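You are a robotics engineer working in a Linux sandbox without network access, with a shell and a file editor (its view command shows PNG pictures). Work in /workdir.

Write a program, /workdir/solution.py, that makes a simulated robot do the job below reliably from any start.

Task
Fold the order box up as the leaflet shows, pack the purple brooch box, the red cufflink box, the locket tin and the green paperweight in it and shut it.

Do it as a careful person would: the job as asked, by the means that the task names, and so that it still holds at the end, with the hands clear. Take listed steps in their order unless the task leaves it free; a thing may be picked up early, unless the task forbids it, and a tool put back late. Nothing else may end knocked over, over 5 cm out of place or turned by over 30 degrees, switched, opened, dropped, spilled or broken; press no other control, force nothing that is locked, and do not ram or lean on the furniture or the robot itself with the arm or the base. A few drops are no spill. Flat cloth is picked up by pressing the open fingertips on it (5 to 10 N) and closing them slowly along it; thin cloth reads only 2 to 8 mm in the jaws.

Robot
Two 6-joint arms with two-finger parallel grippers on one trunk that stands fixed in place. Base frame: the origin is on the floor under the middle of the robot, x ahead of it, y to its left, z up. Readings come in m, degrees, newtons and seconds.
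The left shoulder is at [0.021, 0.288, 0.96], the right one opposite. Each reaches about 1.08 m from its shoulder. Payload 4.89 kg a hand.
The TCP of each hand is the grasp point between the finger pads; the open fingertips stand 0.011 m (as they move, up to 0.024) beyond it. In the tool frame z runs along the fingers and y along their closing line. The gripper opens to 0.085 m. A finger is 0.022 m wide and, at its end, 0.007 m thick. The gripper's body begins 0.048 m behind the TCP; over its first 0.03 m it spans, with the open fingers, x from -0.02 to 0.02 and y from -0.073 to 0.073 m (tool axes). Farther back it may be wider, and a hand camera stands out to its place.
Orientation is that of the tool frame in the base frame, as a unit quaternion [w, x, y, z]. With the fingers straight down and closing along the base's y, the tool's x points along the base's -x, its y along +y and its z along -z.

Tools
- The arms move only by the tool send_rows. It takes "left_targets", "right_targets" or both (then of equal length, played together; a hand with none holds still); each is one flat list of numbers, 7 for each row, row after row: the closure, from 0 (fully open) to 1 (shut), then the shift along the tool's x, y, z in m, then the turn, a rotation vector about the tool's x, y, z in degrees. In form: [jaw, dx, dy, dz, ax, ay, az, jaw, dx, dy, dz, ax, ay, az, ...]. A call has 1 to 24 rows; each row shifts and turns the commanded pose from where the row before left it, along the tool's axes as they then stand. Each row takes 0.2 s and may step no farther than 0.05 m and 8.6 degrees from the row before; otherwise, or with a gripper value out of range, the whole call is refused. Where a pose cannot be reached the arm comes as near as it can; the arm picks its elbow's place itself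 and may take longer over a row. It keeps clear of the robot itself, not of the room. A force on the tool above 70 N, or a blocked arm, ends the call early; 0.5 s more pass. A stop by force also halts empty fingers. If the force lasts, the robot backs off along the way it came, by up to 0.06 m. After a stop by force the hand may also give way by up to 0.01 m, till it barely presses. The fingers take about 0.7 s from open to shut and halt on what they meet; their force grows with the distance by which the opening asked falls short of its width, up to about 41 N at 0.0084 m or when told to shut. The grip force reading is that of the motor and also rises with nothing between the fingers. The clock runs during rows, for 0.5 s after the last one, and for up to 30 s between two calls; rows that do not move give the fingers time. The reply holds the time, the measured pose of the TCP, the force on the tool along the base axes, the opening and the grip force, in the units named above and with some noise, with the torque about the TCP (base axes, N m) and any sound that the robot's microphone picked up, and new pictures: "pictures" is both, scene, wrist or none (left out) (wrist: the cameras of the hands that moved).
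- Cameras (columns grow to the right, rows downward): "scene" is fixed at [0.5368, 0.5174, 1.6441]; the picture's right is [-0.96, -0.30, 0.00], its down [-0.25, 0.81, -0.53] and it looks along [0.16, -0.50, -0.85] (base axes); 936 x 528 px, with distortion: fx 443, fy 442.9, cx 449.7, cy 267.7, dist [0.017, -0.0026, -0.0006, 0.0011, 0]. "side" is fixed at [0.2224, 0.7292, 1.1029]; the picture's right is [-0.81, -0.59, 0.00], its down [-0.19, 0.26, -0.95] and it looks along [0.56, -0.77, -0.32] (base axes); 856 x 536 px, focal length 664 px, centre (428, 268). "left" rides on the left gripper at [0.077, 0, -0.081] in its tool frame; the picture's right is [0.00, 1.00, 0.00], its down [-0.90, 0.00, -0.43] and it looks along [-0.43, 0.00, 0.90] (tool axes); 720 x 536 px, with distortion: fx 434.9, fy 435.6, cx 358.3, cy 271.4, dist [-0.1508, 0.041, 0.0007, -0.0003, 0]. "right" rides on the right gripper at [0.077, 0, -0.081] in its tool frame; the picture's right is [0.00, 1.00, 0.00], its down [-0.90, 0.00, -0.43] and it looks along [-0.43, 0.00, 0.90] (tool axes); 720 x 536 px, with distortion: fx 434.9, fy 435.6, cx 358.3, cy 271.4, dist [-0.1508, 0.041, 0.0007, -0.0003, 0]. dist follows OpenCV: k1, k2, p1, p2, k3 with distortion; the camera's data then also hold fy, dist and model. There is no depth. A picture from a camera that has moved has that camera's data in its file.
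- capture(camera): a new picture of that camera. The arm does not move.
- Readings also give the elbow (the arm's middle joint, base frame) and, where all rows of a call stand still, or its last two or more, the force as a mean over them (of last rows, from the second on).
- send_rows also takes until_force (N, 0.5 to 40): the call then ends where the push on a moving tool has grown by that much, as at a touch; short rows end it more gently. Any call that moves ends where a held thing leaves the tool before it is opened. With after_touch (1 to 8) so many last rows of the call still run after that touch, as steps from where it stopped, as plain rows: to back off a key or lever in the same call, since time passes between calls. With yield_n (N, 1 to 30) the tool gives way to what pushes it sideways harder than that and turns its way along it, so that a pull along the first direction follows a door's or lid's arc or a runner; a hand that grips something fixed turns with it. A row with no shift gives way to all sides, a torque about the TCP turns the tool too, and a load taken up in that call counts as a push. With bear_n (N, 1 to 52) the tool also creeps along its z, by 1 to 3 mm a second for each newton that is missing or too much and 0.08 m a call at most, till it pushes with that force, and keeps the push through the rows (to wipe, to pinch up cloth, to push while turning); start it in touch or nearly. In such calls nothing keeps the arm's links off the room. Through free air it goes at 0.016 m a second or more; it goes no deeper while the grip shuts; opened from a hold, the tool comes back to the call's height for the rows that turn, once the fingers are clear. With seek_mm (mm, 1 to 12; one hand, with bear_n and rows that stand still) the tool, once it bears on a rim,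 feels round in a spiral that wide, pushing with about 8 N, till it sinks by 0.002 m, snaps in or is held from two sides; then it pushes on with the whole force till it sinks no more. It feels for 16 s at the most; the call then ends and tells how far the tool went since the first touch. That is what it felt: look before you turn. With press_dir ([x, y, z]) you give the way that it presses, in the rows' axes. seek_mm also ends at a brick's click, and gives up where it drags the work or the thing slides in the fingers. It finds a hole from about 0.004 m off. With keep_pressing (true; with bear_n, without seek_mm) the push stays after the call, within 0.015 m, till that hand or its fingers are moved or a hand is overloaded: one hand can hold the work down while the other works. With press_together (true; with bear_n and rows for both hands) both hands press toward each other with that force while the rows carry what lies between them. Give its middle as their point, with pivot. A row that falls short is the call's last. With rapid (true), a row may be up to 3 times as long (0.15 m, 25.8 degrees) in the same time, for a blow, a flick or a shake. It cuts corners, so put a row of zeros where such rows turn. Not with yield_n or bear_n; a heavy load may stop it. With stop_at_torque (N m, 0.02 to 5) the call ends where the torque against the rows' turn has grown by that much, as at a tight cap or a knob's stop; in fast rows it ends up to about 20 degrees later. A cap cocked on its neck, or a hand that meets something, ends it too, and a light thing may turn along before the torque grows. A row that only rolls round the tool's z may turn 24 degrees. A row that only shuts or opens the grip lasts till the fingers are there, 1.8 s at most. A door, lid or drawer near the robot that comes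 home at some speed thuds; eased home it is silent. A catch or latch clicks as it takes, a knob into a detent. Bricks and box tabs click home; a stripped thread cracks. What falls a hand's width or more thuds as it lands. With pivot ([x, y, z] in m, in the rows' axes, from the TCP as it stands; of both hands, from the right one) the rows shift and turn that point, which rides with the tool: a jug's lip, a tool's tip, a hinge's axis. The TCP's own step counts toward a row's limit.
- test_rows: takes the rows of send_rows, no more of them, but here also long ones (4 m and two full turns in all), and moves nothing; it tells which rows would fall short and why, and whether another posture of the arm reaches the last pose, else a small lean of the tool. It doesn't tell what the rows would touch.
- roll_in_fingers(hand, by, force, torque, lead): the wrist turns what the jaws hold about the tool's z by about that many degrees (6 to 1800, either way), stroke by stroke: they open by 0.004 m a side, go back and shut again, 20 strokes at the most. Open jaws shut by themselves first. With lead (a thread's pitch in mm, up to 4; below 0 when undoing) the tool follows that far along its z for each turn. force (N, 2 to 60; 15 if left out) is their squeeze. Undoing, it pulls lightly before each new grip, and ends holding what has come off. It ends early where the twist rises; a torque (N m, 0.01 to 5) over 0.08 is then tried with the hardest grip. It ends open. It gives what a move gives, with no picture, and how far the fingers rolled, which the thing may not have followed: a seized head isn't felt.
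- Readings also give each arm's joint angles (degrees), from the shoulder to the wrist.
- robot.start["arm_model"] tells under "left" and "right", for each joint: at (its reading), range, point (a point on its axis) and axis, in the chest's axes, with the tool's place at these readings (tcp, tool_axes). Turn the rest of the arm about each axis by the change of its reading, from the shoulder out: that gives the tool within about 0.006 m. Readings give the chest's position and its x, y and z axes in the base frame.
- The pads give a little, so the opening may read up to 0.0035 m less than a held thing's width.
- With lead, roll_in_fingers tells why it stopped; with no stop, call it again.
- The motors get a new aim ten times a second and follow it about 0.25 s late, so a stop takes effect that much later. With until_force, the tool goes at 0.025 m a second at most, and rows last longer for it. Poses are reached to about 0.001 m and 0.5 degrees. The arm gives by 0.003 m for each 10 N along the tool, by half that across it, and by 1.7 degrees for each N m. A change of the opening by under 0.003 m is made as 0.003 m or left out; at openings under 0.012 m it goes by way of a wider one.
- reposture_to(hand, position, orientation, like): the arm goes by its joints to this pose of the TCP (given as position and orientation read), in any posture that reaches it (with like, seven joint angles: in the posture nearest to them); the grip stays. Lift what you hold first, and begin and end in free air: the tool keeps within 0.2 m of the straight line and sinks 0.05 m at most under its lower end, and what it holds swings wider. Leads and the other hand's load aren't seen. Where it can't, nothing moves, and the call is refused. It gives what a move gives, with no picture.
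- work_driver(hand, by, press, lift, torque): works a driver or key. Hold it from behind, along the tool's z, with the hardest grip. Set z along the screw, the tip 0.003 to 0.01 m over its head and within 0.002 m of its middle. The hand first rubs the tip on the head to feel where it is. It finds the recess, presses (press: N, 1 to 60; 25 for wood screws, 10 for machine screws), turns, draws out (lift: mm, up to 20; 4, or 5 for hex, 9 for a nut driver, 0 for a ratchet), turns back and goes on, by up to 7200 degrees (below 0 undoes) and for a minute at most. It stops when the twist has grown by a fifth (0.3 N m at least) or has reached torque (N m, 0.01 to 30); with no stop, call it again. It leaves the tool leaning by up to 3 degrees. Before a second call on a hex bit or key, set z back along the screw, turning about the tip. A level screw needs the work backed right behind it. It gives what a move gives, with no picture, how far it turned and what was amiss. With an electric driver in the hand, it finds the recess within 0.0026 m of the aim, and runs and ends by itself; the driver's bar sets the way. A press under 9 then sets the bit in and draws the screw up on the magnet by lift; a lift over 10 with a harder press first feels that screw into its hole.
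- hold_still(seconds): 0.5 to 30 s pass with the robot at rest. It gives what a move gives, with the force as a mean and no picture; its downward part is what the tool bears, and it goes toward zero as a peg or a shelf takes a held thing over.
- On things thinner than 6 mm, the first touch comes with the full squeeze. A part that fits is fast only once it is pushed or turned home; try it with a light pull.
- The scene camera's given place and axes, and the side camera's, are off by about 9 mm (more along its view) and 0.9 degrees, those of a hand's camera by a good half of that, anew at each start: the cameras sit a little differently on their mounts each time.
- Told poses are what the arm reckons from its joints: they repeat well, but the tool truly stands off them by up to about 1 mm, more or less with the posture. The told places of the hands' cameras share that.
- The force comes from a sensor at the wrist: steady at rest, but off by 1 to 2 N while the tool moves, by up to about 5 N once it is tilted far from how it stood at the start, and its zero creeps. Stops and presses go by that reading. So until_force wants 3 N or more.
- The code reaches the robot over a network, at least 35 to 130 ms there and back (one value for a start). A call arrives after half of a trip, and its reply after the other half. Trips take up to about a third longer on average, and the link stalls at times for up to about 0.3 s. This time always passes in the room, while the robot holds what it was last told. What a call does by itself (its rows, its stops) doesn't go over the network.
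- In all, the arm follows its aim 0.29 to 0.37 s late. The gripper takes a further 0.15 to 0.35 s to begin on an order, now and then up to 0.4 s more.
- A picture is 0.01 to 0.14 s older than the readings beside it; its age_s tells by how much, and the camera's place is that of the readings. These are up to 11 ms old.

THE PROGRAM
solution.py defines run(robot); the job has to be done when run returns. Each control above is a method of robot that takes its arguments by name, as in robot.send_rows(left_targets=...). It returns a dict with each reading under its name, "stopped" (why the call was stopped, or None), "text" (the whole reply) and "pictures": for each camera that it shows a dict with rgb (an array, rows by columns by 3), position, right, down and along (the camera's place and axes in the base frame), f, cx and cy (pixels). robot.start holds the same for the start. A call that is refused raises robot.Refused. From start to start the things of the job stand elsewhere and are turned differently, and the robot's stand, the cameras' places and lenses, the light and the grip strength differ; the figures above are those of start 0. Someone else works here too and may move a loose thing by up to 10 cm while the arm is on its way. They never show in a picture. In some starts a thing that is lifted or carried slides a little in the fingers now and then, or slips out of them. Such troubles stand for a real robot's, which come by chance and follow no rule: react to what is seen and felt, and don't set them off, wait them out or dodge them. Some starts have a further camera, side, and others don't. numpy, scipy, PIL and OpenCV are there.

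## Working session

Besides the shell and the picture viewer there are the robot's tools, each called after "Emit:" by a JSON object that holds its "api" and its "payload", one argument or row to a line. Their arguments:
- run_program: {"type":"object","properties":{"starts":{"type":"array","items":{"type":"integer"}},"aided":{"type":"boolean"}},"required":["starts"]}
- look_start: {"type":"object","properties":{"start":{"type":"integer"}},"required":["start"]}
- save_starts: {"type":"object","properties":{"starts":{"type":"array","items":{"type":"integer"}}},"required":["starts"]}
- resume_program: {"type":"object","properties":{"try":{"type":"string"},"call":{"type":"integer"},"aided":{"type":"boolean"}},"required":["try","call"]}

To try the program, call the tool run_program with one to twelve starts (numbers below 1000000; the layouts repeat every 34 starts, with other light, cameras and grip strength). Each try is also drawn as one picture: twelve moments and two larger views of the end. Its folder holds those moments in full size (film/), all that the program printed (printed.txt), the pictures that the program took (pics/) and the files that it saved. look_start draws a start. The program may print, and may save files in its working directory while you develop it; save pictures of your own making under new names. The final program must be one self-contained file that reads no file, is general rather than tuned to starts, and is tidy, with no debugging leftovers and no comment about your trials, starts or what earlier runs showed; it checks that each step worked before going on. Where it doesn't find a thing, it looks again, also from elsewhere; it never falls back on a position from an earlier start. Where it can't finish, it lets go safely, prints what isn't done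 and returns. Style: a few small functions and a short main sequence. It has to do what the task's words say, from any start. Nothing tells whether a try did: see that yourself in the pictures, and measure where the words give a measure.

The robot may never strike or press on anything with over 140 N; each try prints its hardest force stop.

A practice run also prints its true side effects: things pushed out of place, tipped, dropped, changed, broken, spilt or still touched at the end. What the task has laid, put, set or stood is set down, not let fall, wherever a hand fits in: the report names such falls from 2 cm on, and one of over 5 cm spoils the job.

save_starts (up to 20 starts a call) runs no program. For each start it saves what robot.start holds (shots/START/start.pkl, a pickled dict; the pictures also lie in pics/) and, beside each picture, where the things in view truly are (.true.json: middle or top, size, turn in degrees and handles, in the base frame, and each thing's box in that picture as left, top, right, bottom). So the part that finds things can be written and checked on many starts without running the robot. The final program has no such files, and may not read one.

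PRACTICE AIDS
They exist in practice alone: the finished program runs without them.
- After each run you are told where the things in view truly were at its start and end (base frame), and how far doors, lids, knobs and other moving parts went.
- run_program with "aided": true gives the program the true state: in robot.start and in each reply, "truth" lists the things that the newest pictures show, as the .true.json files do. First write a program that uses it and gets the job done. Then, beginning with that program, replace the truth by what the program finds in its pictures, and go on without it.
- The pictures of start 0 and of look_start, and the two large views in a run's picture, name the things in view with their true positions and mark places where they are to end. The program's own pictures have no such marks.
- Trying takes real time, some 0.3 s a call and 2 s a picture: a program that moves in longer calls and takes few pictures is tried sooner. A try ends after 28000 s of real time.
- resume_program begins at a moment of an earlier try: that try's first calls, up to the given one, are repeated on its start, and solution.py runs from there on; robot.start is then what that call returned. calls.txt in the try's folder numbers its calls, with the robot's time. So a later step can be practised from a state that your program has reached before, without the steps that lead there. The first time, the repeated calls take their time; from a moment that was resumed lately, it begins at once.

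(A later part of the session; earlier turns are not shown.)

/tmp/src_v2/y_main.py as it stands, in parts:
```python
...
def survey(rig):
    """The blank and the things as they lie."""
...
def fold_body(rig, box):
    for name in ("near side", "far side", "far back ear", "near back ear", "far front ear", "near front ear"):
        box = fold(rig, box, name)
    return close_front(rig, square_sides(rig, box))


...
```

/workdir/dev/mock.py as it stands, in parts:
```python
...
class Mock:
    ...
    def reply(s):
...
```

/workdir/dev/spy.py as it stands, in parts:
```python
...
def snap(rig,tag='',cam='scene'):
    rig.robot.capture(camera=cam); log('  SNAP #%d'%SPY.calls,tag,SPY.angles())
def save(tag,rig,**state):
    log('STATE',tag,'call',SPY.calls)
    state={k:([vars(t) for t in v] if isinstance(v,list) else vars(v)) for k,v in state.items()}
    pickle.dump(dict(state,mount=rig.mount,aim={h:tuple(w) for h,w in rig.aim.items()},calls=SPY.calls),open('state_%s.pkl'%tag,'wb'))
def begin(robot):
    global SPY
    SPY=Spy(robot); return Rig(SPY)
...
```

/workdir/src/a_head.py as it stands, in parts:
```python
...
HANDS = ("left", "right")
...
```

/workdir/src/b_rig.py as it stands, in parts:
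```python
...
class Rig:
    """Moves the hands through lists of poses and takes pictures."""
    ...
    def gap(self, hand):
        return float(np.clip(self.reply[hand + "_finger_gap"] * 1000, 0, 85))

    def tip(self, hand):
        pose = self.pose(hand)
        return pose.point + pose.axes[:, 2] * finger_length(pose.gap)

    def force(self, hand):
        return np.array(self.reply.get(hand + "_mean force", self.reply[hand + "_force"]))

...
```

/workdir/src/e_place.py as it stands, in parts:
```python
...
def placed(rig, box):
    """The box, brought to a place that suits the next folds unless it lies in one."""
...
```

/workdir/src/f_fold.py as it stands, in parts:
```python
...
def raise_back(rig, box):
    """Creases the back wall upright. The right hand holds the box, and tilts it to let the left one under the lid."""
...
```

```bash
cd /workdir && ls runs/055_start202 runs/055_start202/film; sed -n '135,190p' runs/055_start202/calls.txt | cut -c1-200; echo; sed -n '135,180p' runs/055_start203/calls.txt | cut -c1-200; cat dev/mk; cat dev/r_x.py; cat dev/r_body.py; ls dev
```

```text
runs/055_start202:
calls.txt
film
film.png
pics
printed.txt
solution.py

runs/055_start202/film:
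00_0s.png
01_26s.png
02_50s.png
03_66s.png
04_103s.png
05_129s.png
06_164s.png
07_212s.png
08_270s.png
09_324s.png
10_409s.png
11_511s.png
135 354.7 s send_rows
136 358.1 s send_rows
137 358.2 s capture
138 363.9 s send_rows
139 369.4 s send_rows
140 373.2 s send_rows
141 379.8 s send_rows
142 382.2 s send_rows
143 388.7 s send_rows
144 392.2 s send_rows
145 394.6 s send_rows
146 395.8 s send_rows
147 397.1 s send_rows
148 403.4 s send_rows
149 403.5 s capture
150 407.3 s send_rows
151 409.2 s send_rows
152 413.4 s send_rows
153 415.4 s send_rows
154 417.6 s send_rows
155 421.0 s send_rows
156 421.1 s capture
157 426.8 s send_rows
158 429.8 s send_rows
159 433.8 s send_rows
160 435.5 s send_rows
161 439.5 s send_rows
162 445.1 s send_rows
163 448.0 s send_rows
164 456.6 s hold_still
165 461.2 s send_rows
166 465.2 s send_rows
167 470.5 s send_rows
168 470.6 s capture
169 476.2 s send_rows
170 479.6 s send_rows
171 479.7 s capture
172 485.1 s send_rows
173 485.2 s capture
174 491.6 s send_rows
175 491.7 s capture
176 496.9 s send_rows
177 497.0 s capture
178 503.1 s send_rows
179 503.2 s capture
180 506.7 s send_rows
181 507.7 s send_rows
182 509.7 s send_rows
183 510.6 s send_rows

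135 360.6 s send_rows
136 366.1 s send_rows
137 371.6 s send_rows
138 376.7 s send_rows
139 378.6 s send_rows
140 382.1 s send_rows
141 384.4 s send_rows
142 385.5 s send_rows
143 391.9 s send_rows
144 392.8 s send_rows
145 392.9 s capture
146 398.6 s send_rows
147 401.5 s send_rows
148 405.4 s send_rows
149 407.1 s send_rows
150 410.9 s send_rows
151 416.5 s send_rows
152 419.4 s send_rows
153 427.9 s hold_still
154 432.4 s send_rows
155 436.2 s send_rows
156 441.5 s send_rows
157 441.5 s capture
158 447.5 s send_rows
159 450.8 s send_rows
160 450.8 s capture
161 456.1 s send_rows
162 456.2 s capture
163 462.5 s send_rows
164 462.5 s capture
165 467.8 s send_rows
166 467.8 s capture
167 473.6 s send_rows
168 473.6 s capture
169 477.0 s send_rows
170 477.9 s send_rows
171 479.8 s send_rows
172 480.7 s send_rows
#!/bin/bash
# usage: mk runner.py  -> development solution.py
cd /workdir; cat src/[a-y]_*.py dev/spy.py dev/$1 > solution.py; python3 -m py_compile solution.py
_go=Rig.go
def go(self,hand,*ways,**kw):
    r=_go(self,hand,*ways,**kw)
    if sys._getframe(1).f_code.co_name in('raise_back','righted','hold_front'): snap(self,cam='side' if 'side' in SPY.start['pictures'] else 'scene')
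    return r
Rig.go=go
def run(robot):
    rig,box,things=resumed(robot,'039_start45',128)
    try:
        box=fold_lid(rig,box); log('LID',SPY.calls)
    except Trouble as e:
        log('TROUBLE',e,[f.name for f in traceback.extract_tb(e.__traceback__)]); print(e)
def run(robot):
    rig=begin(robot)
    try:
        box,things=survey(rig); t=SPY.pose()
        log('SURVEY','%.1f %.1f %.1f edge %d tray %d'%(box.x,box.y,box.yaw,box.table_edge,box.tray[:,1].max()),t and '| %.1f %.1f %.1f'%(t.x,t.y,t.yaw),[(th.colour,round(th.x),round(th.y)) for th in things])
        box=fold_body(rig,box); log('BODY',SPY.calls)
        box=fold_lid(rig,box); log('LID',SPY.calls)
        box=pack(rig,box,things)
        log('PACKED',SPY.calls)
        box=shut(rig,box)
        log('SHUT',box,SPY.calls)
    except Trouble as e:
        log('TROUBLE',e,[f.name for f in traceback.extract_tb(e.__traceback__)]); print(e)
base0.py
chain.py
data.py
ex1.py
ex2.py
ex3.py
ex4.py
ex5.py
ex6.py
ex7.py
geo.py
kin.py
lay.py
layouts.pkl
lg
mk
mk.sh
mock.py
mv0.py
mv1.py
mv2.py
ov.py
poses.npy
r_body.py
r_drag.py
r_survey.py
r_x.py
sheet.py
sm
spy.py
st.py
tr.py
v1
view.py
vis0.py
```

```bash
cd /workdir && cat dev/spy.py; cat dev/sm dev/lg; ls runs/055_start202/pics | tail -30 | tr '\n' ' '; sed -n '118,136p' runs/055_start202/calls.txt | tr '\n' ';'
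```

```text
# ---- development only
import sys, json, pickle, time, traceback
np.set_printoptions(suppress=True, linewidth=200)
def log(*a):
    with open('log.txt','a') as f: print(*a,file=f)
TRUE={'left side':'near side','right side':'far side','left front ear':'near front ear','right front ear':'far front ear','left back ear':'near back ear','right back ear':'far back ear','left lid wing':'near wing','right lid wing':'far wing','front wall':'front','wall top':'rim','inner wall':'inner','back wall':'back','lid':'lid','lid flap':'flap'}
short=lambda k:''.join(w[0] for w in k.split()) if ' ' in k else k[:3]
class Spy:
    """wraps the robot; logs truth"""
    def __init__(s,robot): s.r=robot; s.start=robot.start; s.Refused=robot.Refused; s.seen={}; s.n=0; s.fresh={}; s.box=BASE; s.calls=0
    def __getattr__(s,k): s.calls+=1; return getattr(s.r,k)
    def capture(s,camera):
        r=s.r.capture(camera=camera); s.n+=1; s.calls+=1
        s.fresh={TRUE.get(n,n):t for t in r.get('truth') or [] for n in [t['name'].replace('order box ','')]}; s.seen.update(s.fresh)
        if s.fresh: json.dump(list(s.fresh.values()),open('truth_%03d_%s.json'%(s.calls,camera),'w'))
        return r
    def pose(s):
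        piv={'order box':(0,0),'near side':(-94.5,0),'far side':(94.5,0),'front':(0,-86.6),'back':(0,86.6)}
        flat=lambda n:n in s.fresh and abs(s.fresh[n]['now'])<2
        tipped='order box' in s.fresh and s.fresh['order box']['centre'][2]>.75
        if tipped: piv={'back':(0,86.6),'lid':(0,135.6),'flap':(0,298.7)}
        elif flat('back'):
            piv['lid']=(0,135.6)
            if flat('lid'): piv['flap']=(0,298.7)
        if flat('front') and not tipped: piv['rim']=(0,-135.5)
        A=[];Y=[]
        for n,(u,v) in piv.items():
            if n in s.fresh:
                p=s.fresh[n].get('pivot',s.fresh[n]['centre']); A+=[[1,0,u,-v],[0,1,v,u]]; Y+=[p[0]*1e3,p[1]*1e3]
        if len(A)<4: return None
        x,y,c,n=np.linalg.lstsq(np.array(A,float),np.array(Y),rcond=None)[0]
        return Frame(x,y,np.degrees(np.arctan2(n,c)))
    def angles(s): return ' '.join('%s=%.1f'%(short(k),t['now']) for k,t in sorted(s.fresh.items()) if 'now' in t and abs(t['now'])>0.7)
def caller(depth=2):
    f=sys._getframe(depth)
    while f.f_code.co_name in('go','travel','move'): f=f.f_back
    return f
_move=Rig.move
def move(self,left=(),right=(),**kw):
    f=caller(); tag=f.f_code.co_name; W=f.f_locals.get('box') or self.robot.box; n=self.robot.calls
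    try: return _move(self,left,right,**kw)
    finally:
        note(self,f)
        for h,w in zip(HANDS,(left,right)):
            if len(w) and self.robot.calls>n:
                p=self.pose(h); known=('clock','left_','right_','chest','left joints','right joints','stopped','stops so')
                extra=' | '.join(l for l in self.reply['text'].split('\n') if not l.startswith(known))[:200]
                log('%6.1f #%d'%(self.reply['clock'],self.robot.calls),tag,h[0],'tip',W.local(self.tip(h)).round(1),'err',((p.point-w[-1].point)@W.axes).round(1),'a%.1f'%np.degrees(Rotation.from_matrix(p.axes.T@w[-1].axes).magnitude()),'F',(self.force(h)@W.axes).round(1),'g%.1f'%p.gap,(self.reply['stopped'] or '')[:110],extra)
Rig.move=move
_box_in=box_in
def box_in(picture,box,doubtful):
    b=_box_in(picture,box,doubtful); t=SPY.pose(); SPY.box=b
    LAST['box']=vars(b)
    if STATES: STATES[SPY.calls]={**STATES[max(STATES)],'box':vars(b)}; pickle.dump(STATES,open('states.pkl','wb'))
    log('  BOX #%d'%SPY.calls,caller(3).f_code.co_name,'%.1f %.1f %.1f'%(b.x,b.y,b.yaw),'mv %.1f'%b.off(box),'mis %.3f'%misfit(picture,b),' '.join('%s=%.1f'%(short(k),b.folds[k]) for k in doubtful),
        *(['| err',t.local(b(0,0))[:2].round(1),'%.1f'%(b.yaw-t.yaw),SPY.angles()] if t else []))
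    return b
_spotted=spotted
def spotted(picture,thing,within):
    g=_spotted(picture,thing,within); t=SPY.fresh.get(thing.name)
    log('  THING #%d'%SPY.calls,caller(2).f_code.co_name,thing.colour,g and '%.1f %.1f %.1f'%(g.x,g.y,g.yaw),*(['| true',np.multiply(t['centre'],1000)-TABLE,t.get('yaw'),t.get('tilt')] if t else []))
    return g
def snap(rig,tag='',cam='scene'):
    rig.robot.capture(camera=cam); log('  SNAP #%d'%SPY.calls,tag,SPY.angles())
def save(tag,rig,**state):
    log('STATE',tag,'call',SPY.calls)
    state={k:([vars(t) for t in v] if isinstance(v,list) else vars(v)) for k,v in state.items()}
    pickle.dump(dict(state,mount=rig.mount,aim={h:tuple(w) for h,w in rig.aim.items()},calls=SPY.calls),open('state_%s.pkl'%tag,'wb'))
def begin(robot):
    global SPY
    SPY=Spy(robot); return Rig(SPY)
STATES={}; LAST={}
def note(rig,f):
    g=f
    while g:
        if isinstance(g.f_locals.get('things'),list): LAST['things']=[vars(t) for t in g.f_locals['things']]
        g=g.f_back
    if isinstance(f.f_locals.get('box'),Box): LAST['box']=vars(f.f_locals['box'])
    STATES[SPY.calls]=dict(LAST,mount=rig.mount,gain={h:g.copy() for h,g in rig.gain.items()},aim={h:tuple(w) for h,w in rig.aim.items()},later={})
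    pickle.dump(STATES,open('states.pkl','wb'))
def resumed(robot,name,call,folds={}):
    rig=begin(robot); S=pickle.load(open('/workdir/runs/%s/states.pkl'%name,'rb')); s=S[max(k for k in S if k<=call)]
    rig.gain.update(s.get('gain',{})); rig.mount=s['mount']; rig.aim.update({h:Way(*w) for h,w in s['aim'].items() if np.linalg.norm(rig.force(h))>8 or np.linalg.norm(w[0]-rig.aim[h].point)<4}); SPY.calls=call+1; STATES.update({k:v for k,v in S.items() if k<=call})
    s['box'].pop('tray_end',0); s['box'].setdefault('tray',tray_rim([Thing(**t) for t in s['things']]))
    box=SPY.box=Box(**s['box']).folded(folds); LAST.update(box=s['box'],things=s['things'])
    return rig,box,[Thing(**t) for t in s['things']]
_let_go=Rig.let_go
def let_go(self):
    log('LETGO',repr(sys.exc_info()[1])[:200]); _let_go(self)
Rig.let_go=let_go
#!/bin/bash
# one line per run: fold results, attempts, end
cd /workdir/runs; n=${1:-$(ls -d * | tail -1 | cut -c1-3)}; for d in $n*; do echo -n "$d: "; python3 - $d <<'P'
import sys,re
out=[];worst=0;err=0
for l in open(sys.argv[1]+'/log.txt'):
    l=re.sub(' +',' ',l.strip())
    if l.startswith('SURVEY'): out.append(re.search(r'edge \d+',l).group(0))
    elif l.startswith('BOX'):
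        w=l.split('|')[0].split(); worst=max(worst,float(w[9])); f=[x for x in w[10:]]
        e=re.search(r'err \[ ?(\S+) +(\S+) ?\]',l)
        if e: err=max(err,abs(float(e.group(1))),abs(float(e.group(2))))
        if w[2]=='placed': out.append('@%s,%s'%(w[3].split('.')[0],w[4].split('.')[0]))
        if float(w[7])>15: out.append('MOVED%s(%s)'%(w[1],w[7]))
        if float(w[9])>.02: out.append('MIS%s(%s)'%(w[1],w[9]))
        out+=[re.sub(r'\.\d','',x) for x in f]
    elif l.startswith('THING') and 'close_look' in l: out.append(l.split()[3][0].upper()+('?' if 'None' in l.split('|')[0] else ''))
    elif l.startswith(('LETGO','TROUBLE')): out.append('<<'+l[:160]+'>>')
    elif l.startswith(('BODY','LID','PACKED')): out.append(l)
    elif l.startswith('SHUT'): out.append('SHUT')
print(' '.join(out),'| mis %.3f err %.1f'%(worst,err))
P
done; date
#!/bin/bash
# usage: lg [regex] [width] [run prefix]
cd /workdir/runs; n=${3:-$(ls -d * | tail -1 | cut -c1-3)}; for d in $n*; do echo $d; sed -E 's/ +/ /g; s/\[ /[/g; s/ \]/]/g; s/np.float64//g' $d/log.txt | grep -E "${1:-.}" | cut -c1-${2:-170}; done; date
128_left.json 128_left.png 138_left.json 138_left.png 141_left.json 141_left.png 144_left.json 144_left.png 152_left.json 152_left.png 158_left.json 158_left.png 172_right.json 172_right.png 186_left.json 186_left.png 194_left.json 194_left.png 208_left.json 208_left.png 211_left.json 211_left.png 214_left.json 214_left.png 216_left.json 216_left.png 218_left.json 218_left.png 220_left.json 220_left.png 118 296.3 s send_rows;119 298.7 s send_rows;120 298.8 s capture;121 304.9 s send_rows;122 306.6 s send_rows;123 312.2 s send_rows;124 315.4 s send_rows;125 315.5 s capture;126 321.5 s send_rows;127 324.1 s send_rows;128 325.9 s send_rows;129 329.1 s send_rows;130 331.0 s send_rows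;131 332.4 s send_rows;132 339.0 s send_rows;133 344.6 s send_rows;134 350.2 s send_rows;135 354.7 s send_rows;136 358.1 s send_rows;
```

```bash
cd /workdir && python3 -c "
from PIL import Image
ims=[Image.open('runs/055_start202/pics/%s_left.png'%n) for n in (186,194)]
W=Image.new('RGB',(1440,536))
for i,m in enumerate(ims): W.paste(m,(720*i,0))
W.save('/tmp/a.png')"; cat runs/055_start202/pics/186_left.json | head -c 600; echo; cat runs/055_start202/pics/194_left.json | head -c 600
```

```text
{"position": [0.738, 0.1961, 1.1219], "right": [-0.9999, -0.0154, -0.004], "down": [-0.0159, 0.9888, 0.1483], "along": [0.0017, 0.1482, -0.9889], "f": 434.9, "cx": 358.3, "cy": 271.4, "fy": 435.6, "dist": [-0.1508, 0.041, 0.0007, -0.0003, 0], "model": "radial", "age_s": 0.022}
{"position": [0.7422, 0.0711, 1.1229], "right": [-1.0, -0.0031, 0.0019], "down": [-0.0028, 0.9892, 0.1467], "along": [-0.0024, 0.1467, -0.9892], "f": 434.9, "cx": 358.3, "cy": 271.4, "fy": 435.6, "dist": [-0.1508, 0.041, 0.0007, -0.0003, 0], "model": "radial", "age_s": 0.035}
```

View /tmp/a.png

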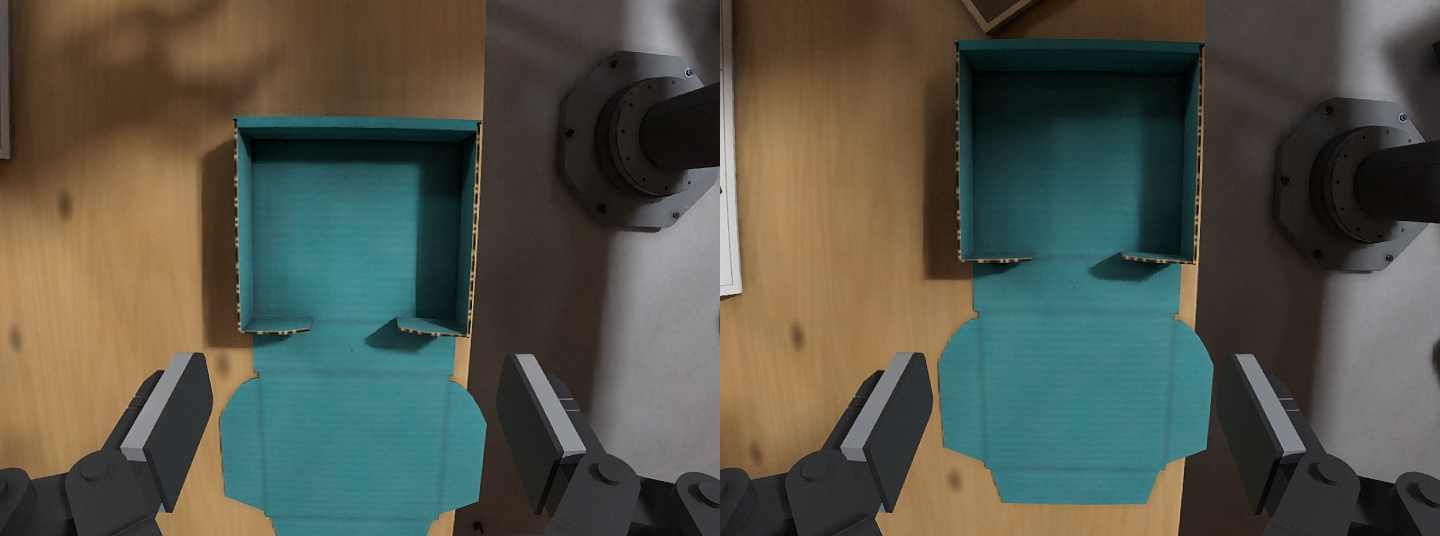

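```bash
cd /workdir && cat > dev/r_diag.py <<'E'
_go=Rig.go
def go(self,hand,*ways,**kw):
    r=_go(self,hand,*ways,**kw)
    if sys._getframe(1).f_code.co_name in('raise_back',): snap(self,cam='side' if 'side' in SPY.start['pictures'] else 'scene')
    return r
Rig.go=go
def run(robot):
    rig=begin(robot)
    try:
        box,things=survey(rig)
        box=fold_body(rig,box); log('BODY',SPY.calls)
        box=placed(rig,box); log('PLACED',SPY.calls)
        raise_back(rig,box)
    except Trouble as e:
        log('TROUBLE',e,[f.name for f in traceback.extract_tb(e.__traceback__)]); print(e)
E
dev/mk r_diag.py
```

```text
(no output)
```

Emit:
{"api": "run_program", "payload": {
  "starts": [202,203],
  "aided": true
}}

```text
start 202: the program ran to its end; ended at 435 s after 158 calls; force stops 0; side effects: none; picture: runs/056_start202/film.png
truly, at the start (base frame, m): order box middle [0.787, 0.142, 0.741], turned -36.0 degrees; purple brooch box middle [0.736, -0.2, 0.762], turned 39.0 degrees; order box inside top [0.788, 0.144, 0.743], turned -36.0 degrees; red cufflink box middle [0.862, -0.222, 0.762], turned 29.0 degrees; locket tin middle [0.81, -0.148, 0.761], turned 35.0 degrees; green paperweight middle [0.789, -0.274, 0.762], turned 35.0 degrees; brown project board middle [0.799, -0.211, 0.746], turned 35.0 degrees; order box left side middle [0.69, 0.212, 0.741], turned to 0.0 degrees (shut 90.0, open 0.0); order box left back ear middle [0.755, 0.302, 0.741], turned to 0.0 degrees (shut 90.0, open 0.0); order box left front ear middle [0.625, 0.12, 0.741], turned to -0.0 degrees (shut 90.0, open 0.0); order box inner wall middle [0.69, 0.007, 0.741], turned to 0.0 degrees (shut 90.0, open 0.0); order box left lid wing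 middle [0.827, 0.385, 0.741], turned to 0.0 degrees (shut 90.0, open 0.0); order box back wall middle [0.852, 0.233, 0.741], turned to -0.0 degrees (shut 90.0, open 0.0); order box wall top middle [0.706, 0.029, 0.741], turned to -0.0 degrees (shut 90.0, open 0.0); order box front wall middle [0.722, 0.052, 0.741], turned to -0.0 degrees (shut 90.0, open 0.0); order box right front ear middle [0.819, -0.018, 0.741], turned to -0.0 degrees (shut 90.0, open 0.0)
truly, at the end (base frame, m): order box middle [0.741, 0.032, 0.741], turned 0.0 degrees; purple brooch box middle [0.736, -0.2, 0.762], turned 39.0 degrees; order box inside top [0.741, 0.033, 0.743], turned 0.0 degrees; red cufflink box middle [0.862, -0.222, 0.762], turned 29.0 degrees; locket tin middle [0.81, -0.148, 0.761], turned 35.0 degrees; green paperweight middle [0.789, -0.274, 0.762], turned 35.0 degrees; brown project board middle [0.799, -0.211, 0.746], turned 35.0 degrees; order box wall top middle [0.742, -0.052, 0.791], turned to 84.9 degrees (shut 90.0, open 0.0); order box lid flap middle [0.739, 0.286, 0.902], turned to 1.1 degrees (shut 90.0, open 0.0); order box front wall middle [0.742, -0.055, 0.766], turned to 89.4 degrees (shut 90.0, open 0.0); order box inner wall middle [0.742, -0.048, 0.767], turned to 94.2 degrees (shut 90.0, open 0.0); order box left side middle [0.647, 0.031, 0.766], turned to 91.5 degrees (shut 90.0, open 0.0); order box right side middle [0.835, 0.033, 0.766], turned to 91.4 degrees (shut 90.0, open 0.0); order box lid middle [0.74, 0.214, 0.83], turned to 4.1 degrees (shut 90.0, open 0.0); order box right lid wing middle [0.849, 0.217, 0.833], turned to 0.1 degrees (shut 90.0, open 0.0); order box left lid wing middle [0.631, 0.215, 0.833], turned to 0.2 degrees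 (shut 90.0, open 0.0)
truly, parts that move: order box left side turns from 90 (shut) to 0 (open) degrees: 0 at the start, 0 to 157.2 on the way, 91.5 at the end; order box left back ear turns from 90 (shut) to 0 (open) degrees: 0 at the start, -66.8 to 164.2 on the way, 93 at the end; order box left front ear turns from 90 (shut) to 0 (open) degrees: -0 at the start, -66.8 to 162.1 on the way, 89.6 at the end; order box inner wall turns from 90 (shut) to 0 (open) degrees: 0 at the start, 0 to 109.3 on the way, 94.2 at the end; order box left lid wing turns from 90 (shut) to 0 (open) degrees: 0 at the start, 0 to 0.2 on the way, 0.2 at the end; order box back wall turns from 90 (shut) to 0 (open) degrees: -0 at the start, -0 to 90.6 on the way, 90.6 at the end; order box wall top turns from 90 (shut) to 0 (open) degrees: -0 at the start, -0.3 to 98.7 on the way, 84.9 at the end; order box front wall turns from 90 (shut) to 0 (open) degrees: -0 at the start, -0.2 to 90.5 on the way, 89.4 at the end

start 203: the program ran to its end; ended at 439 s after 162 calls; force stops 0; side effects: none; picture: runs/056_start203/film.png
truly, at the start (base frame, m): order box middle [0.736, 0.259, 0.741], turned -23.0 degrees; purple brooch box middle [0.813, -0.175, 0.762], turned -132.0 degrees; order box inside top [0.737, 0.26, 0.743], turned -23.0 degrees; red cufflink box middle [0.686, -0.173, 0.762], turned -142.0 degrees; locket tin middle [0.749, -0.238, 0.761], turned -136.0 degrees; green paperweight middle [0.751, -0.111, 0.762], turned -136.0 degrees; order box left side middle [0.626, 0.306, 0.741], turned to 0.0 degrees (shut 90.0, open 0.0); order box left front ear middle [0.582, 0.203, 0.741], turned to -0.0 degrees (shut 90.0, open 0.0); order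 box front wall middle [0.692, 0.156, 0.741], turned to -0.0 degrees (shut 90.0, open 0.0); order box wall top middle [0.68, 0.131, 0.741], turned to -0.0 degrees (shut 90.0, open 0.0); order box left back ear middle [0.671, 0.407, 0.741], turned to 0.0 degrees (shut 90.0, open 0.0); order box back wall middle [0.78, 0.361, 0.741], turned to -0.0 degrees (shut 90.0, open 0.0); order box inner wall middle [0.67, 0.106, 0.741], turned to -0.0 degrees (shut 90.0, open 0.0); order box right side middle [0.845, 0.211, 0.741], turned to 0.0 degrees (shut 90.0, open 0.0); order box right front ear middle [0.8, 0.108, 0.741], turned to -0.0 degrees (shut 90.0, open 0.0); order box right back ear middle [0.889, 0.313, 0.741], turned to 0.0 degrees (shut 90.0, open 0.0)
truly, at the end (base frame, m): order box middle [0.69, 0.159, 0.741], turned 0.0 degrees; purple brooch box middle [0.813, -0.175, 0.762], turned -132.0 degrees; order box inside top [0.69, 0.16, 0.743], turned 0.0 degrees; red cufflink box middle [0.686, -0.173, 0.762], turned -142.0 degrees; locket tin middle [0.749, -0.238, 0.761], turned -136.0 degrees; green paperweight middle [0.751, -0.111, 0.762], turned -136.0 degrees; order box wall top middle [0.691, 0.075, 0.791], turned to 84.6 degrees (shut 90.0, open 0.0); order box lid flap middle [0.689, 0.416, 0.899], turned to 1.2 degrees (shut 90.0, open 0.0); order box front wall middle [0.691, 0.072, 0.766], turned to 89.4 degrees (shut 90.0, open 0.0); order box inner wall middle [0.691, 0.079, 0.767], turned to 94.5 degrees (shut 90.0, open 0.0); brown project board middle [0.75, -0.174, 0.746], turned -136.0 degrees; order box right side middle [0.784, 0.159, 0.766], turned to 91.5 degrees (shut 90.0, open 0.0); order box left side middle [0.596, 0.158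, 0.766], turned to 90.2 degrees (shut 90.0, open 0.0); order box lid middle [0.69, 0.342, 0.829], turned to 3.7 degrees (shut 90.0, open 0.0); order box left lid wing middle [0.581, 0.344, 0.831], turned to 0.0 degrees (shut 90.0, open 0.0); order box right lid wing middle [0.799, 0.345, 0.831], turned to 0.1 degrees (shut 90.0, open 0.0)
truly, parts that move: order box left side turns from 90 (shut) to 0 (open) degrees: 0 at the start, 0 to 156.2 on the way, 90.2 at the end; order box left front ear turns from 90 (shut) to 0 (open) degrees: -0 at the start, -63.7 to 161.7 on the way, 89.6 at the end; order box front wall turns from 90 (shut) to 0 (open) degrees: -0 at the start, -0.2 to 90.5 on the way, 89.4 at the end; order box wall top turns from 90 (shut) to 0 (open) degrees: -0 at the start, -0.3 to 98.4 on the way, 84.6 at the end; order box left back ear turns from 90 (shut) to 0 (open) degrees: 0 at the start, -63.7 to 165.6 on the way, 93.4 at the end; order box back wall turns from 90 (shut) to 0 (open) degrees: -0 at the start, -0.1 to 90.6 on the way, 90.6 at the end; order box inner wall turns from 90 (shut) to 0 (open) degrees: -0 at the start, -0 to 109.8 on the way, 94.5 at the end; order box right side turns from 90 (shut) to 0 (open) degrees: 0 at the start, 0 to 157.6 on the way, 91.5 at the end
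```

```bash
cd /workdir && cp /tmp/final_v2.py solution.py; dev/sm; dev/lg 'raise_back|SNAP|LETGO|limit|BODY|PLACED| press ' 150
```

```text
056_start202: ns=93 @740,215 ns=89 fs=91 fs=80 fbe=92 ns=81 nbe=92 fs=78 ffe=89 ns=80 nfe=89 ns=91 fs=91 fro=87 BODY 135 @741,31 ns=91 | mis 0.006 err 2.1
056_start203: ns=30 ns=92 @689,158 ns=90 fs=92 fs=81 fbe=92 ns=80 nbe=92 fs=80 ffe=89 ns=80 nfe=90 ns=90 fs=91 fro=87 BODY 146 | mis 0.018 err 1.9
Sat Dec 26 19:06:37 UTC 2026
056_start202
 46.4 #21 press r tip [17.7 -35. 6.3] err [3.4 1.2 22.6] a1.5 F [1.2 -2.4 38.4] g55.1 
 108.5 #43 press r tip [-14. -34.9 6.1] err [-0.2 0.3 22.5] a1.1 F [-8.5 -0.6 40.9] g55.1 
 151.8 #57 press r tip [-10.3 -34.4 6.1] err [1.7 0.6 22.6] a0.9 F [-3.6 0.2 41.3] g54.0 
 180.2 #70 press r tip [-9.9 -35.1 6.3] err [2. 0. 22.8] a0.8 F [-4.3 -2. 40.3] g54.3 
 214.4 #84 press r tip [-34.1 -168.5 5.9] err [2.9 -0.3 22.2] a0.7 F [-5.3 0.8 43.] g55.5 
 250.1 #98 press r tip [45. -168.4 6.] err [1.9 -0.2 22.6] a0.3 F [-4.8 -0.1 41.1] g54.3 
 295.9 #113 press l tip [0.2 40.5 5.] err [2.2 2.5 17.6] a0.3 F [-4.8 3.4 38.] g54.0 
BODY 135
PLACED 142
 394.8 #143 raise_back l tip [-0.3 401.1 227.1] err [-0.3 0.8 0.8] a0.2 F [-0.3 0.3 0.7] g0.0 
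 394.8 #143 raise_back r tip [0. -82.8 80.5] err [0. 0.5 0.5] a0.2 F [0.7 0.9 -0.1] g30.4 
 397.8 #144 raise_back r tip [0.5 -82.8 21.7] err [0.3 0.6 -0.] a0.4 F [0.3 0.5 0.1] g9.5 
 SNAP #145 fbe=90.7 ffe=89.6 fs=91.5 fro=89.6 inn=95.4 nbe=93.0 ns=91.5 rim=85.1
 402.0 #146 raise_back l tip [-0. 398.6 102.1] err [-0. 0.7 -0.] a0.4 F [-0.3 1.3 1.6] g0.0 
 402.0 #146 raise_back r tip [0.2 -93.7 21.3] err [0.2 1.3 0.3] a0.5 F [0.5 2.1 1.2] g9.5 
 403.7 #147 raise_back l tip [0.2 287.9 87.6] err [0.2 0.6 0.1] a0.4 F [-0.2 1.5 1.4] g0.0 
 SNAP #148 ffe=89.6 fs=91.4 fro=89.5 inn=95.4 lid=-0.9 ns=91.5 rim=85.1
 407.8 #149 raise_back r tip [0.5 -82.2 22.2] err [0.5 1. 0.5] a0.3 F [0.6 -0.1 1.] g9.5 
 SNAP #150 ffe=89.9 fs=91.4 fla=2.4 fro=90.4 inn=95.4 lid=13.7 ns=91.5 rim=85.2
 416.5 #152 raise_back l tip [0.2 93.7 60.9] err [0. 2.1 0.1] a0.3 F [0.4 4.7 2.9] g0.0 
 SNAP #153 bac=90.6 fbe=90.7 ffe=89.6 fro=89.8 inn=95.4 lid=9.3 nbe=93.0 rim=85.1
 430.7 #155 raise_back l tip [-0.8 380.7 226.5] err [-0.9 0.3 0.3] a0.2 F [-0.3 0.7 0.4] g0.0 
 SNAP #156 fbe=90.7 ffe=89.6 fs=91.4 fla=1.1 fro=89.6 inn=95.4 nbe=93.0 ns=91.5 rim=85.1
 434.6 #157 raise_back r tip [-0.4 -219.1 109.3] err [-0.4 0.9 -0.8] a0.3 F [0.1 0.6 -0.1] g60.4 
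 SNAP #158 ffe=89.6 fs=91.4 fla=1.1 fro=89.4 inn=94.2 lid=4.1 ns=91.5 rim=84.9
056_start203
 47.1 #21 press r tip [18. -34.4 7.2] err [4.1 1.3 24.] a1.4 F [1.5 -1.9 36.7] g52.4 
 88.0 #35 press r tip [17.6 -34.9 7.1] err [3.7 0.8 23.9] a1.3 F [-0.4 -5.4 38.5] g52.4 
 147.1 #56 press r tip [-13.7 -35.2 6.9] err [0. -0.2 23.7] a0.9 F [-13.3 -4. 45.6] g52.9 
 187.9 #70 press r tip [-9.9 -35.3 6.8] err [2. -0.3 23.6] a0.7 F [-6.7 -1.1 44.7] g52.9 
 214.2 #83 press r tip [-9.6 -34.6 6.9] err [2.3 0.4 23.7] a0.7 F [-6.9 -1.3 44.2] g52.9 
 246.7 #97 press r tip [-34.6 -168. 6.8] err [2.4 0.1 23.5] a0.7 F [-7.6 0.9 49.6] g53.2 
 278.3 #111 press r tip [45.5 -168.1 6.9] err [2.4 -0.1 23.7] a0.6 F [-7.5 0.8 45.7] g52.9 
 322.2 #126 press l tip [0.2 39.4 5.7] err [2.2 1.4 18.6] a0.3 F [-5.3 4. 44.2] g52.1 
BODY 146
PLACED 146
 401.2 #147 raise_back l tip [-1.6 400.6 226.6] err [-1.6 0.3 0.4] a0.1 F [0. 0. 0.3] g0.0 
 401.2 #147 raise_back r tip [0.2 -83.7 78.9] err [0.1 -0.2 -1.] a0.3 F [0.6 0.5 -0.8] g29.7 
 404.1 #148 raise_back r tip [0.6 -84.1 20.2] err [0.6 -0.6 -1.5] a0.1 F [0. 0.8 -0.1] g9.7 
 SNAP #149 fbe=90.2 ffe=89.6 fs=91.5 fro=89.7 inn=95.4 nbe=93.5 nfe=89.6 ns=90.2 rim=85.1
 408.0 #150 raise_back l tip [0.2 397.3 102.] err [0.3 -0.4 -0.2] a0.3 F [0. 0.8 -0.7] g0.0 
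 408.0 #150 raise_back r tip [0.9 -94.8 20.] err [0.9 0.2 -1.] a0.2 F [-2.2 2.3 -1.5] g9.7 
 409.8 #151 raise_back l tip [0.2 286.7 86.9] err [0.1 -0.5 -0.7] a0.2 F [0.4 1.1 -0.9] g0.0 
 SNAP #152 ffe=89.6 fs=91.5 fro=89.5 inn=95.7 lid=-0.9 nfe=89.6 ns=90.2 rim=84.9
 413.8 #153 raise_back r tip [-0.1 -83.8 20.4] err [-0.1 -0.4 -1.3] a0.2 F [0.7 -0.1 -0.2] g9.7 
 SNAP #154 ffe=89.9 fs=91.5 fla=2.5 fro=90.4 inn=95.5 lid=13.7 nfe=89.9 ns=90.2 rim=85.1
 422.2 #156 raise_back l tip [0.7 92.6 60.4] err [0.7 1. -0.4] a0.2 F [-0.1 4.3 1.4] g0.0 
 SNAP #157 bac=90.5 fbe=90.2 ffe=89.6 fro=90.0 inn=95.5 lid=8.6 nbe=93.4 nfe=89.6 rim=85.1
 435.5 #159 raise_back l tip [0.4 380.2 226.5] err [0.4 -0. 0.2] a0.3 F [-0.4 0.7 -0.4] g0.0 
 SNAP #160 fbe=90.4 ffe=89.6 fs=91.5 fla=1.2 fro=89.8 inn=95.5 nbe=93.4 nfe=89.6 ns=90.2 rim=85.1
 439.0 #161 raise_back r tip [0.4 -220.5 108.8] err [0.3 -0.4 -1.3] a0.3 F [0.4 1.2 -0.9] g60.5 
 SNAP #162 ffe=89.6 fs=91.5 fla=1.2 fro=89.4 inn=94.5 lid=3.7 nfe=89.6 ns=90.2 rim=84.6
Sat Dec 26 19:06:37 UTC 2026
```

```bash
cd /workdir && sed -n '1,118p' runs/055_start202/calls.txt | awk '{printf "%s:%s%s ", $1, $2, ($4=="capture"?"C":($4=="hold_still"?"H":""))}'; echo; grep -h SNAP runs/04[89]*/log.txt | grep -o 'bac=[-0-9.]*\|lid=[-0-9.]*\|#[0-9]*' | tr '\n' ' ' | cut -c1-900; echo; sed -E 's/ +/ /g' runs/056_start202/log.txt | awk '/#(1[5-9]|[2-5][0-9]) /{print $1,$2,$3,$4}' | tr '\n' ';' | cut -c1-1500; ls runs/055_start202/pics | grep png | tr '\n' ' '
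```

```text
1:1.1H 2:4.3 3:7.1 4:7.2C 5:11.3 6:11.3C 7:14.9 8:15.0C 9:20.5 10:20.6C 11:23.4 12:26.4 13:26.7C 14:29.9 15:30.0C 16:33.9 17:34.0C 18:39.6 19:39.7C 20:40.8 21:45.2 22:45.3C 23:50.3 24:52.4 25:53.6 26:55.3 27:57.9 28:60.7 29:63.3 30:66.5 31:66.6C 32:69.0 33:69.1C 34:70.3 35:74.7 36:74.8C 37:80.6 38:82.8 39:84.2 40:89.7 41:93.9 42:102.5H 43:105.4 44:108.6 45:108.7C 46:111.1 47:115.2 48:117.2 49:121.3 50:123.3 51:126.8 52:128.9 53:129.0C 54:131.8 55:131.9C 56:133.9 57:137.7 58:137.8C 59:143.6 60:145.8 61:151.4 62:155.5 63:164.1H 64:166.9 65:170.1 66:170.2C 67:171.8 68:173.8 69:173.9C 70:175.1 71:178.9 72:179.0C 73:182.9 74:189.3 75:191.1 76:193.9H 77:195.7 78:198.1 79:198.2C 80:200.1 81:202.2 82:202.3C 83:203.5 84:207.9 85:208.0C 86:211.9 87:218.4 88:220.2 89:222.8H 90:224.5 91:230.1 92:231.9 93:232.0C 94:233.9 95:236.5 96:236.6C 97:237.8 98:242.6 99:242.7C 100:249.0 101:255.2 102:257.7 103:260.3H 104:263.0 105:268.6 106:270.5 107:270.7C 108:272.6 109:274.8 110:274.9C 111:276.1 112:279.8 113:279.9C 114:284.6 115:290.2 116:292.0 117:294.6H 118:296.3 
#133 bac=-2.1 lid=-1.0 #135 lid=-1.0 #137 lid=13.5 #140 bac=90.6 lid=8.1 #143 bac=40.7 lid=1.6 #145 lid=1.4 #152 bac=34.1 #164 bac=34.0 #169 bac=34.0 #182 bac=34.0 #187 bac=34.0 #200 bac=33.9 #132 #135 lid=-0.9 #137 lid=13.8 #140 bac=90.6 lid=10.2 #143 bac=40.6 lid=2.2 #145 lid=2.1 #196 bac=34.0 #198 bac=34.2 

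35.3 #16 find r;THING #17 find purple;THING #17 find red;THING #17 find silver;THING #17 find green;40.8 #18 pinned l;40.8 #18 pinned r;BOX #19 pinned 786.1;42.0 #20 pinned r;46.4 #21 press r;BOX #22 pinned 786.2;52.4 #23 edge_grip l;54.6 #24 edge_grip l;56.0 #25 edge_grip l;65.7 #27 bend_up l;77.1 #29 bend_up l;80.2 #30 look l;BOX #31 fold 788.7;86.7 #33 slide l;86.7 #33 slide r;88.6 #34 slide l;92.6 #35 slide l;94.6 #36 slide l;97.1 #37 slide r;100.0 #38 look l;BOX #39 placed 740.5;102.9 #40 pinned r;BOX #41 pinned 740.4;104.1 #42 pinned r;108.5 #43 press r;BOX #44 pinned 740.4;114.5 #45 edge_grip l;117.5 #46 edge_grip l;127.9 #48 bend_up l;139.2 #50 bend_up l;142.4 #51 look l;BOX #52 fold 739.8;146.2 #54 pinned r;BOX #55 pinned 740.0;147.4 #56 pinned r;151.8 #57 press r;BOX #58 pinned 740.0;155.8 #59 bend_in l;
000_left.png 000_right.png 000_scene.png 000_side.png 005_left.png 007_left.png 010_left.png 013_left.png 017_right.png 019_right.png 022_right.png 025_left.png 029_left.png 042_left.png 044_left.png 048_left.png 061_left.png 072_left.png 074_left.png 078_left.png 089_left.png 093_left.png 096_left.png 104_left.png 108_left.png 111_left.png 121_left.png 125_left.png 128_left.png 138_left.png 141_left.png 144_left.png 152_left.png 158_left.png 172_right.png 186_left.png 194_left.png 208_left.png 211_left.png 214_left.png 216_left.png 218_left.png 220_left.png 
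```

```bash
cd /workdir && sed -E 's/ +/ /g; s/\[ /[/g' runs/056_start202/log.txt | grep -E '#(2[0-9]|3[01]) ' | cut -c1-190; python3 -c "
from PIL import Image
a=Image.open('runs/055_start202/film/02_50s.png'); print(a.size)
b=Image.open('runs/055_start202/pics/042_left.png')
W=Image.new('RGB',(a.width+720,max(a.height,536))); W.paste(a,(0,0)); W.paste(b,(a.width,0)); W.save('/tmp/a.png')"; grep -l "limit at" runs/0[3-5]*/log.txt; grep -h "limit at" runs/0[3-5]*/log.txt | sed -E 's/ +/ /g' | cut -c1-200 | head
```

```text
 42.0 #20 pinned r tip [20. -35.2 74.1] err [0.1 -0.1 -1. ] a0.3 F [-0.9 1.1 0.6] g50.5 
 46.4 #21 press r tip [17.7 -35. 6.3] err [3.4 1.2 22.6] a1.5 F [1.2 -2.4 38.4] g55.1 
 BOX #22 pinned 786.2 143.5 -35.2 mv 0.2 mis 0.002 | err [-1.6 0.5] 0.4 
 52.4 #23 edge_grip l tip [-164.2 8.8 -0.4] err [-0.2 -1.2 1.6] a0.1 F [-0.8 -0.8 2. ] g0.0 
 54.6 #24 edge_grip l tip [-152.8 9.1 -0.6] err [-5.7 -0.9 2.4] a0.8 F [-21.2 -1. 11.3] g0.0 
 56.0 #25 edge_grip l tip [-151.9 10. -0.5] err [-6.8 -0.1 2.5] a1.1 F [-26. -1.4 12. ] g0.0 
 65.7 #27 bend_up l tip [-69.2 9. 20.1] err [-1.6 -1. 5.4] a0.1 F [-14.4 -2.9 19. ] g0.0 
 77.1 #29 bend_up l tip [-111. 9.7 90.7] err [0.1 -0.3 -0.8] a0.3 F [0. 0. -0.2] g0.0 
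 80.2 #30 look l tip [0.2 82.3 269.4] err [0.2 -0.7 -1. ] a0.2 F [-0.5 -0.1 0.1] g84.7 
 BOX #31 fold 788.7 142.3 -35.7 mv 4.0 mis 0.003 ns=93.1 | err [-1.2 0.7] 0.5 nbe=-36.6 nfe=-36.6 ns=93.1
(640, 400)
runs/036_start34/log.txt
runs/045_start102/log.txt
 266.3 #2 edge_grip r tip [ -2. -211.4 -0. ] err [-1.6 -0.5 -0. ] a1.0 F [-1.5 -0.3 2.6] g0.0 stopped in row 10 (right hand): the force on the tool passed its limit at 70 N (the readings are from afte
 54.3 #25 bend_up l tip [-150.1 10.8 -3.4] err [-82.6 0.6 -18.1] a1.3 F [-0.9 -0.3 0.1] g0.0 stopped in row 3 (right hand): the force on the tool passed its limit at 70 N (the readings are from after 
LETGO Trouble('stopped in row 3 (right hand): the force on the tool passed its limit at 70 N (the readings are from after the stop); the commanded pose is now the measured one')
```

View /tmp/a.png

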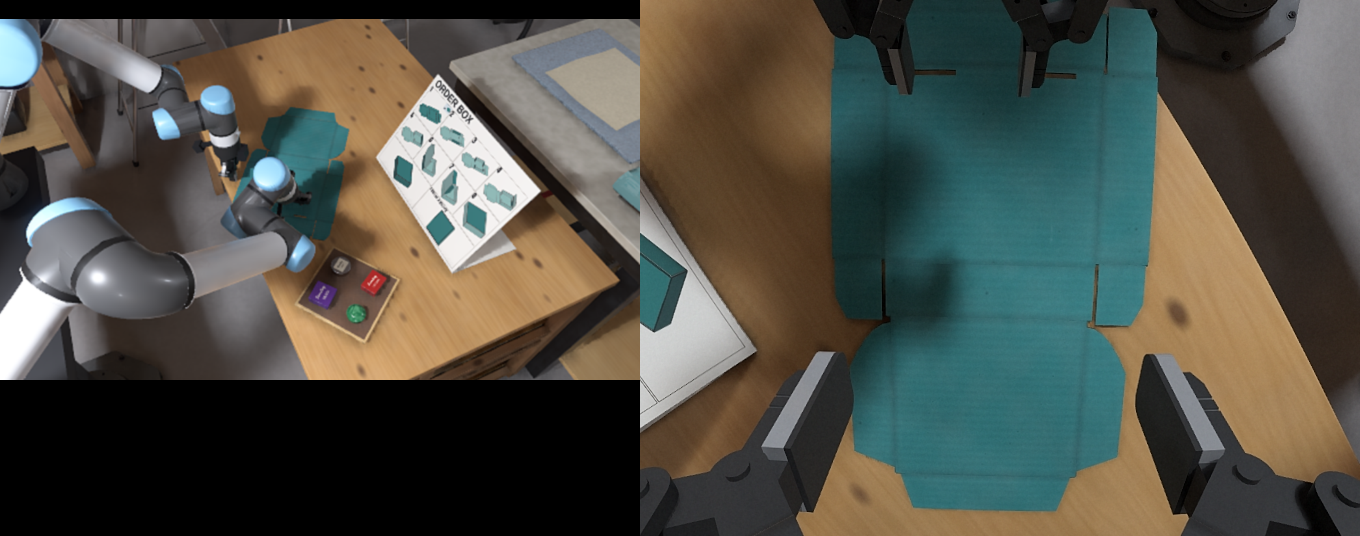

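```bash
cd /workdir && cat > dev/r_peek.py <<'E'
def run(robot):
    rig=begin(robot)
    for cam in ('scene','side','left'):
        if cam!='side' or 'side' in robot.start.get('pictures',{}) :
            try: snap(rig,cam,cam)
            except Exception as e: log(e)
    for h in HANDS: log(h,rig.tip(h).round(1),rig.force(h),rig.reply[h+'_ft_torque'],rig.gap(h))
    for k,t in SPY.seen.items():
        if k in('order box','back','lid','flap'): log(k,t['centre'],t.get('pivot'),t.get('now'))
E
dev/mk r_peek.py
```

```text
(no output)
```

Emit:
{"api": "resume_program", "payload": {
  "try": "055_start203",
  "call": 150,
  "aided": true
}}

```text
start 203: the program ran to its end; ended at 412 s after 3 calls; force stops 0; side effects: order box front is still touched; order box inner is still touched; order box flap is still touched; picture: runs/057_start203/film.png
truly, at the start (base frame, m): order box middle [0.736, 0.259, 0.741], turned -23.0 degrees; purple brooch box middle [0.813, -0.175, 0.762], turned -132.0 degrees; order box inside top [0.737, 0.26, 0.743], turned -23.0 degrees; red cufflink box middle [0.686, -0.173, 0.762], turned -142.0 degrees; locket tin middle [0.749, -0.238, 0.761], turned -136.0 degrees; green paperweight middle [0.751, -0.111, 0.762], turned -136.0 degrees; order box left side middle [0.626, 0.306, 0.741], turned to 0.0 degrees (shut 90.0, open 0.0); order box left front ear middle [0.582, 0.203, 0.741], turned to -0.0 degrees (shut 90.0, open 0.0); order box front wall middle [0.692, 0.156, 0.741], turned to -0.0 degrees (shut 90.0, open 0.0); order box wall top middle [0.68, 0.131, 0.741], turned to -0.0 degrees (shut 90.0, open 0.0); order box left back ear middle [0.671, 0.407, 0.741], turned to 0.0 degrees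 (shut 90.0, open 0.0); order box back wall middle [0.78, 0.361, 0.741], turned to -0.0 degrees (shut 90.0, open 0.0); order box inner wall middle [0.67, 0.106, 0.741], turned to -0.0 degrees (shut 90.0, open 0.0); order box right side middle [0.845, 0.211, 0.741], turned to 0.0 degrees (shut 90.0, open 0.0); order box right front ear middle [0.8, 0.108, 0.741], turned to -0.0 degrees (shut 90.0, open 0.0); order box right back ear middle [0.889, 0.313, 0.741], turned to 0.0 degrees (shut 90.0, open 0.0)
truly, at the end (base frame, m): order box middle [0.693, 0.164, 0.743], turned 0.0 degrees; purple brooch box middle [0.813, -0.175, 0.762], turned -132.0 degrees; order box inside top [0.693, 0.166, 0.745], turned 0.0 degrees; red cufflink box middle [0.686, -0.173, 0.762], turned -142.0 degrees; locket tin middle [0.749, -0.238, 0.761], turned -136.0 degrees; green paperweight middle [0.751, -0.111, 0.762], turned -136.0 degrees; order box wall top middle [0.692, 0.08, 0.791], turned to 85.4 degrees (shut 90.0, open 0.0); order box lid flap middle [0.694, 0.456, 0.852], turned to 2.4 degrees (shut 90.0, open 0.0); order box inner wall middle [0.692, 0.084, 0.767], turned to 95.2 degrees (shut 90.0, open 0.0); order box front wall middle [0.692, 0.077, 0.766], turned to 90.4 degrees (shut 90.0, open 0.0); order box left front ear middle [0.628, 0.081, 0.765], turned to 89.9 degrees (shut 90.0, open 0.0); order box right front ear middle [0.757, 0.08, 0.765], turned to 89.9 degrees (shut 90.0, open 0.0); order box lid middle [0.694, 0.368, 0.8], turned to 13.5 degrees (shut 90.0, open 0.0); order box left side middle [0.599, 0.164, 0.768], turned to 91.3 degrees (shut 90.0, open 0.0); order box right side middle [0.787, 0.163, 0.768], turned to 91.4 degrees (shut 90.0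, open 0.0); order box left lid wing middle [0.585, 0.371, 0.802], turned to 0.0 degrees (shut 90.0, open 0.0)
truly, parts that move: order box left side turns from 90 (shut) to 0 (open) degrees: 0 at the start, 0 to 154.3 on the way, 91.3 at the end; order box left front ear turns from 90 (shut) to 0 (open) degrees: -0 at the start, -57.3 to 160.8 on the way, 89.9 at the end; order box front wall turns from 90 (shut) to 0 (open) degrees: -0 at the start, -0.3 to 90.5 on the way, 90.4 at the end; order box wall top turns from 90 (shut) to 0 (open) degrees: -0 at the start, -0.5 to 97.6 on the way, 85.4 at the end; order box left back ear turns from 90 (shut) to 0 (open) degrees: 0 at the start, -57.3 to 162.8 on the way, 93.3 at the end; order box back wall turns from 90 (shut) to 0 (open) degrees: -0 at the start, -0.2 to 0.4 on the way, 0.1 at the end; order box inner wall turns from 90 (shut) to 0 (open) degrees: -0 at the start, -0 to 108.4 on the way, 95.2 at the end; order box right side turns from 90 (shut) to 0 (open) degrees: 0 at the start, 0 to 156.9 on the way, 91.4 at the end
```

```bash
cd /workdir && cp /tmp/final_v2.py solution.py; dev/lg; ls runs/057*/pics
```

```text
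057_start203
 SNAP #2 scene ffe=89.9 fs=91.4 fla=2.4 fro=90.4 inn=95.2 lid=13.5 nfe=89.9 ns=91.3 rim=85.4
 SNAP #3 left ffe=89.9 fs=91.4 fla=2.4 fro=90.4 inn=95.2 lid=13.5 nfe=89.9 ns=91.3 rim=85.4
left [692.4 451.8 87.9] [-0.09 1.76 -0.72] [-0.2, -0.04, -0.03] 0.0
right [691.2 79.7 21.4] [0.29 0.01 -0.4] [0.09, 0.0, -0.05] 9.700000000000001
order box [0.693, 0.164, 0.743] None None
flap [0.694, 0.456, 0.852] [0.694, 0.439, 0.841] 2.4
lid [0.694, 0.368, 0.8] [0.693, 0.298, 0.759] 13.5
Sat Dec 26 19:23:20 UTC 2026
190_scene.json
190_scene.png
191_left.json
191_left.png
```

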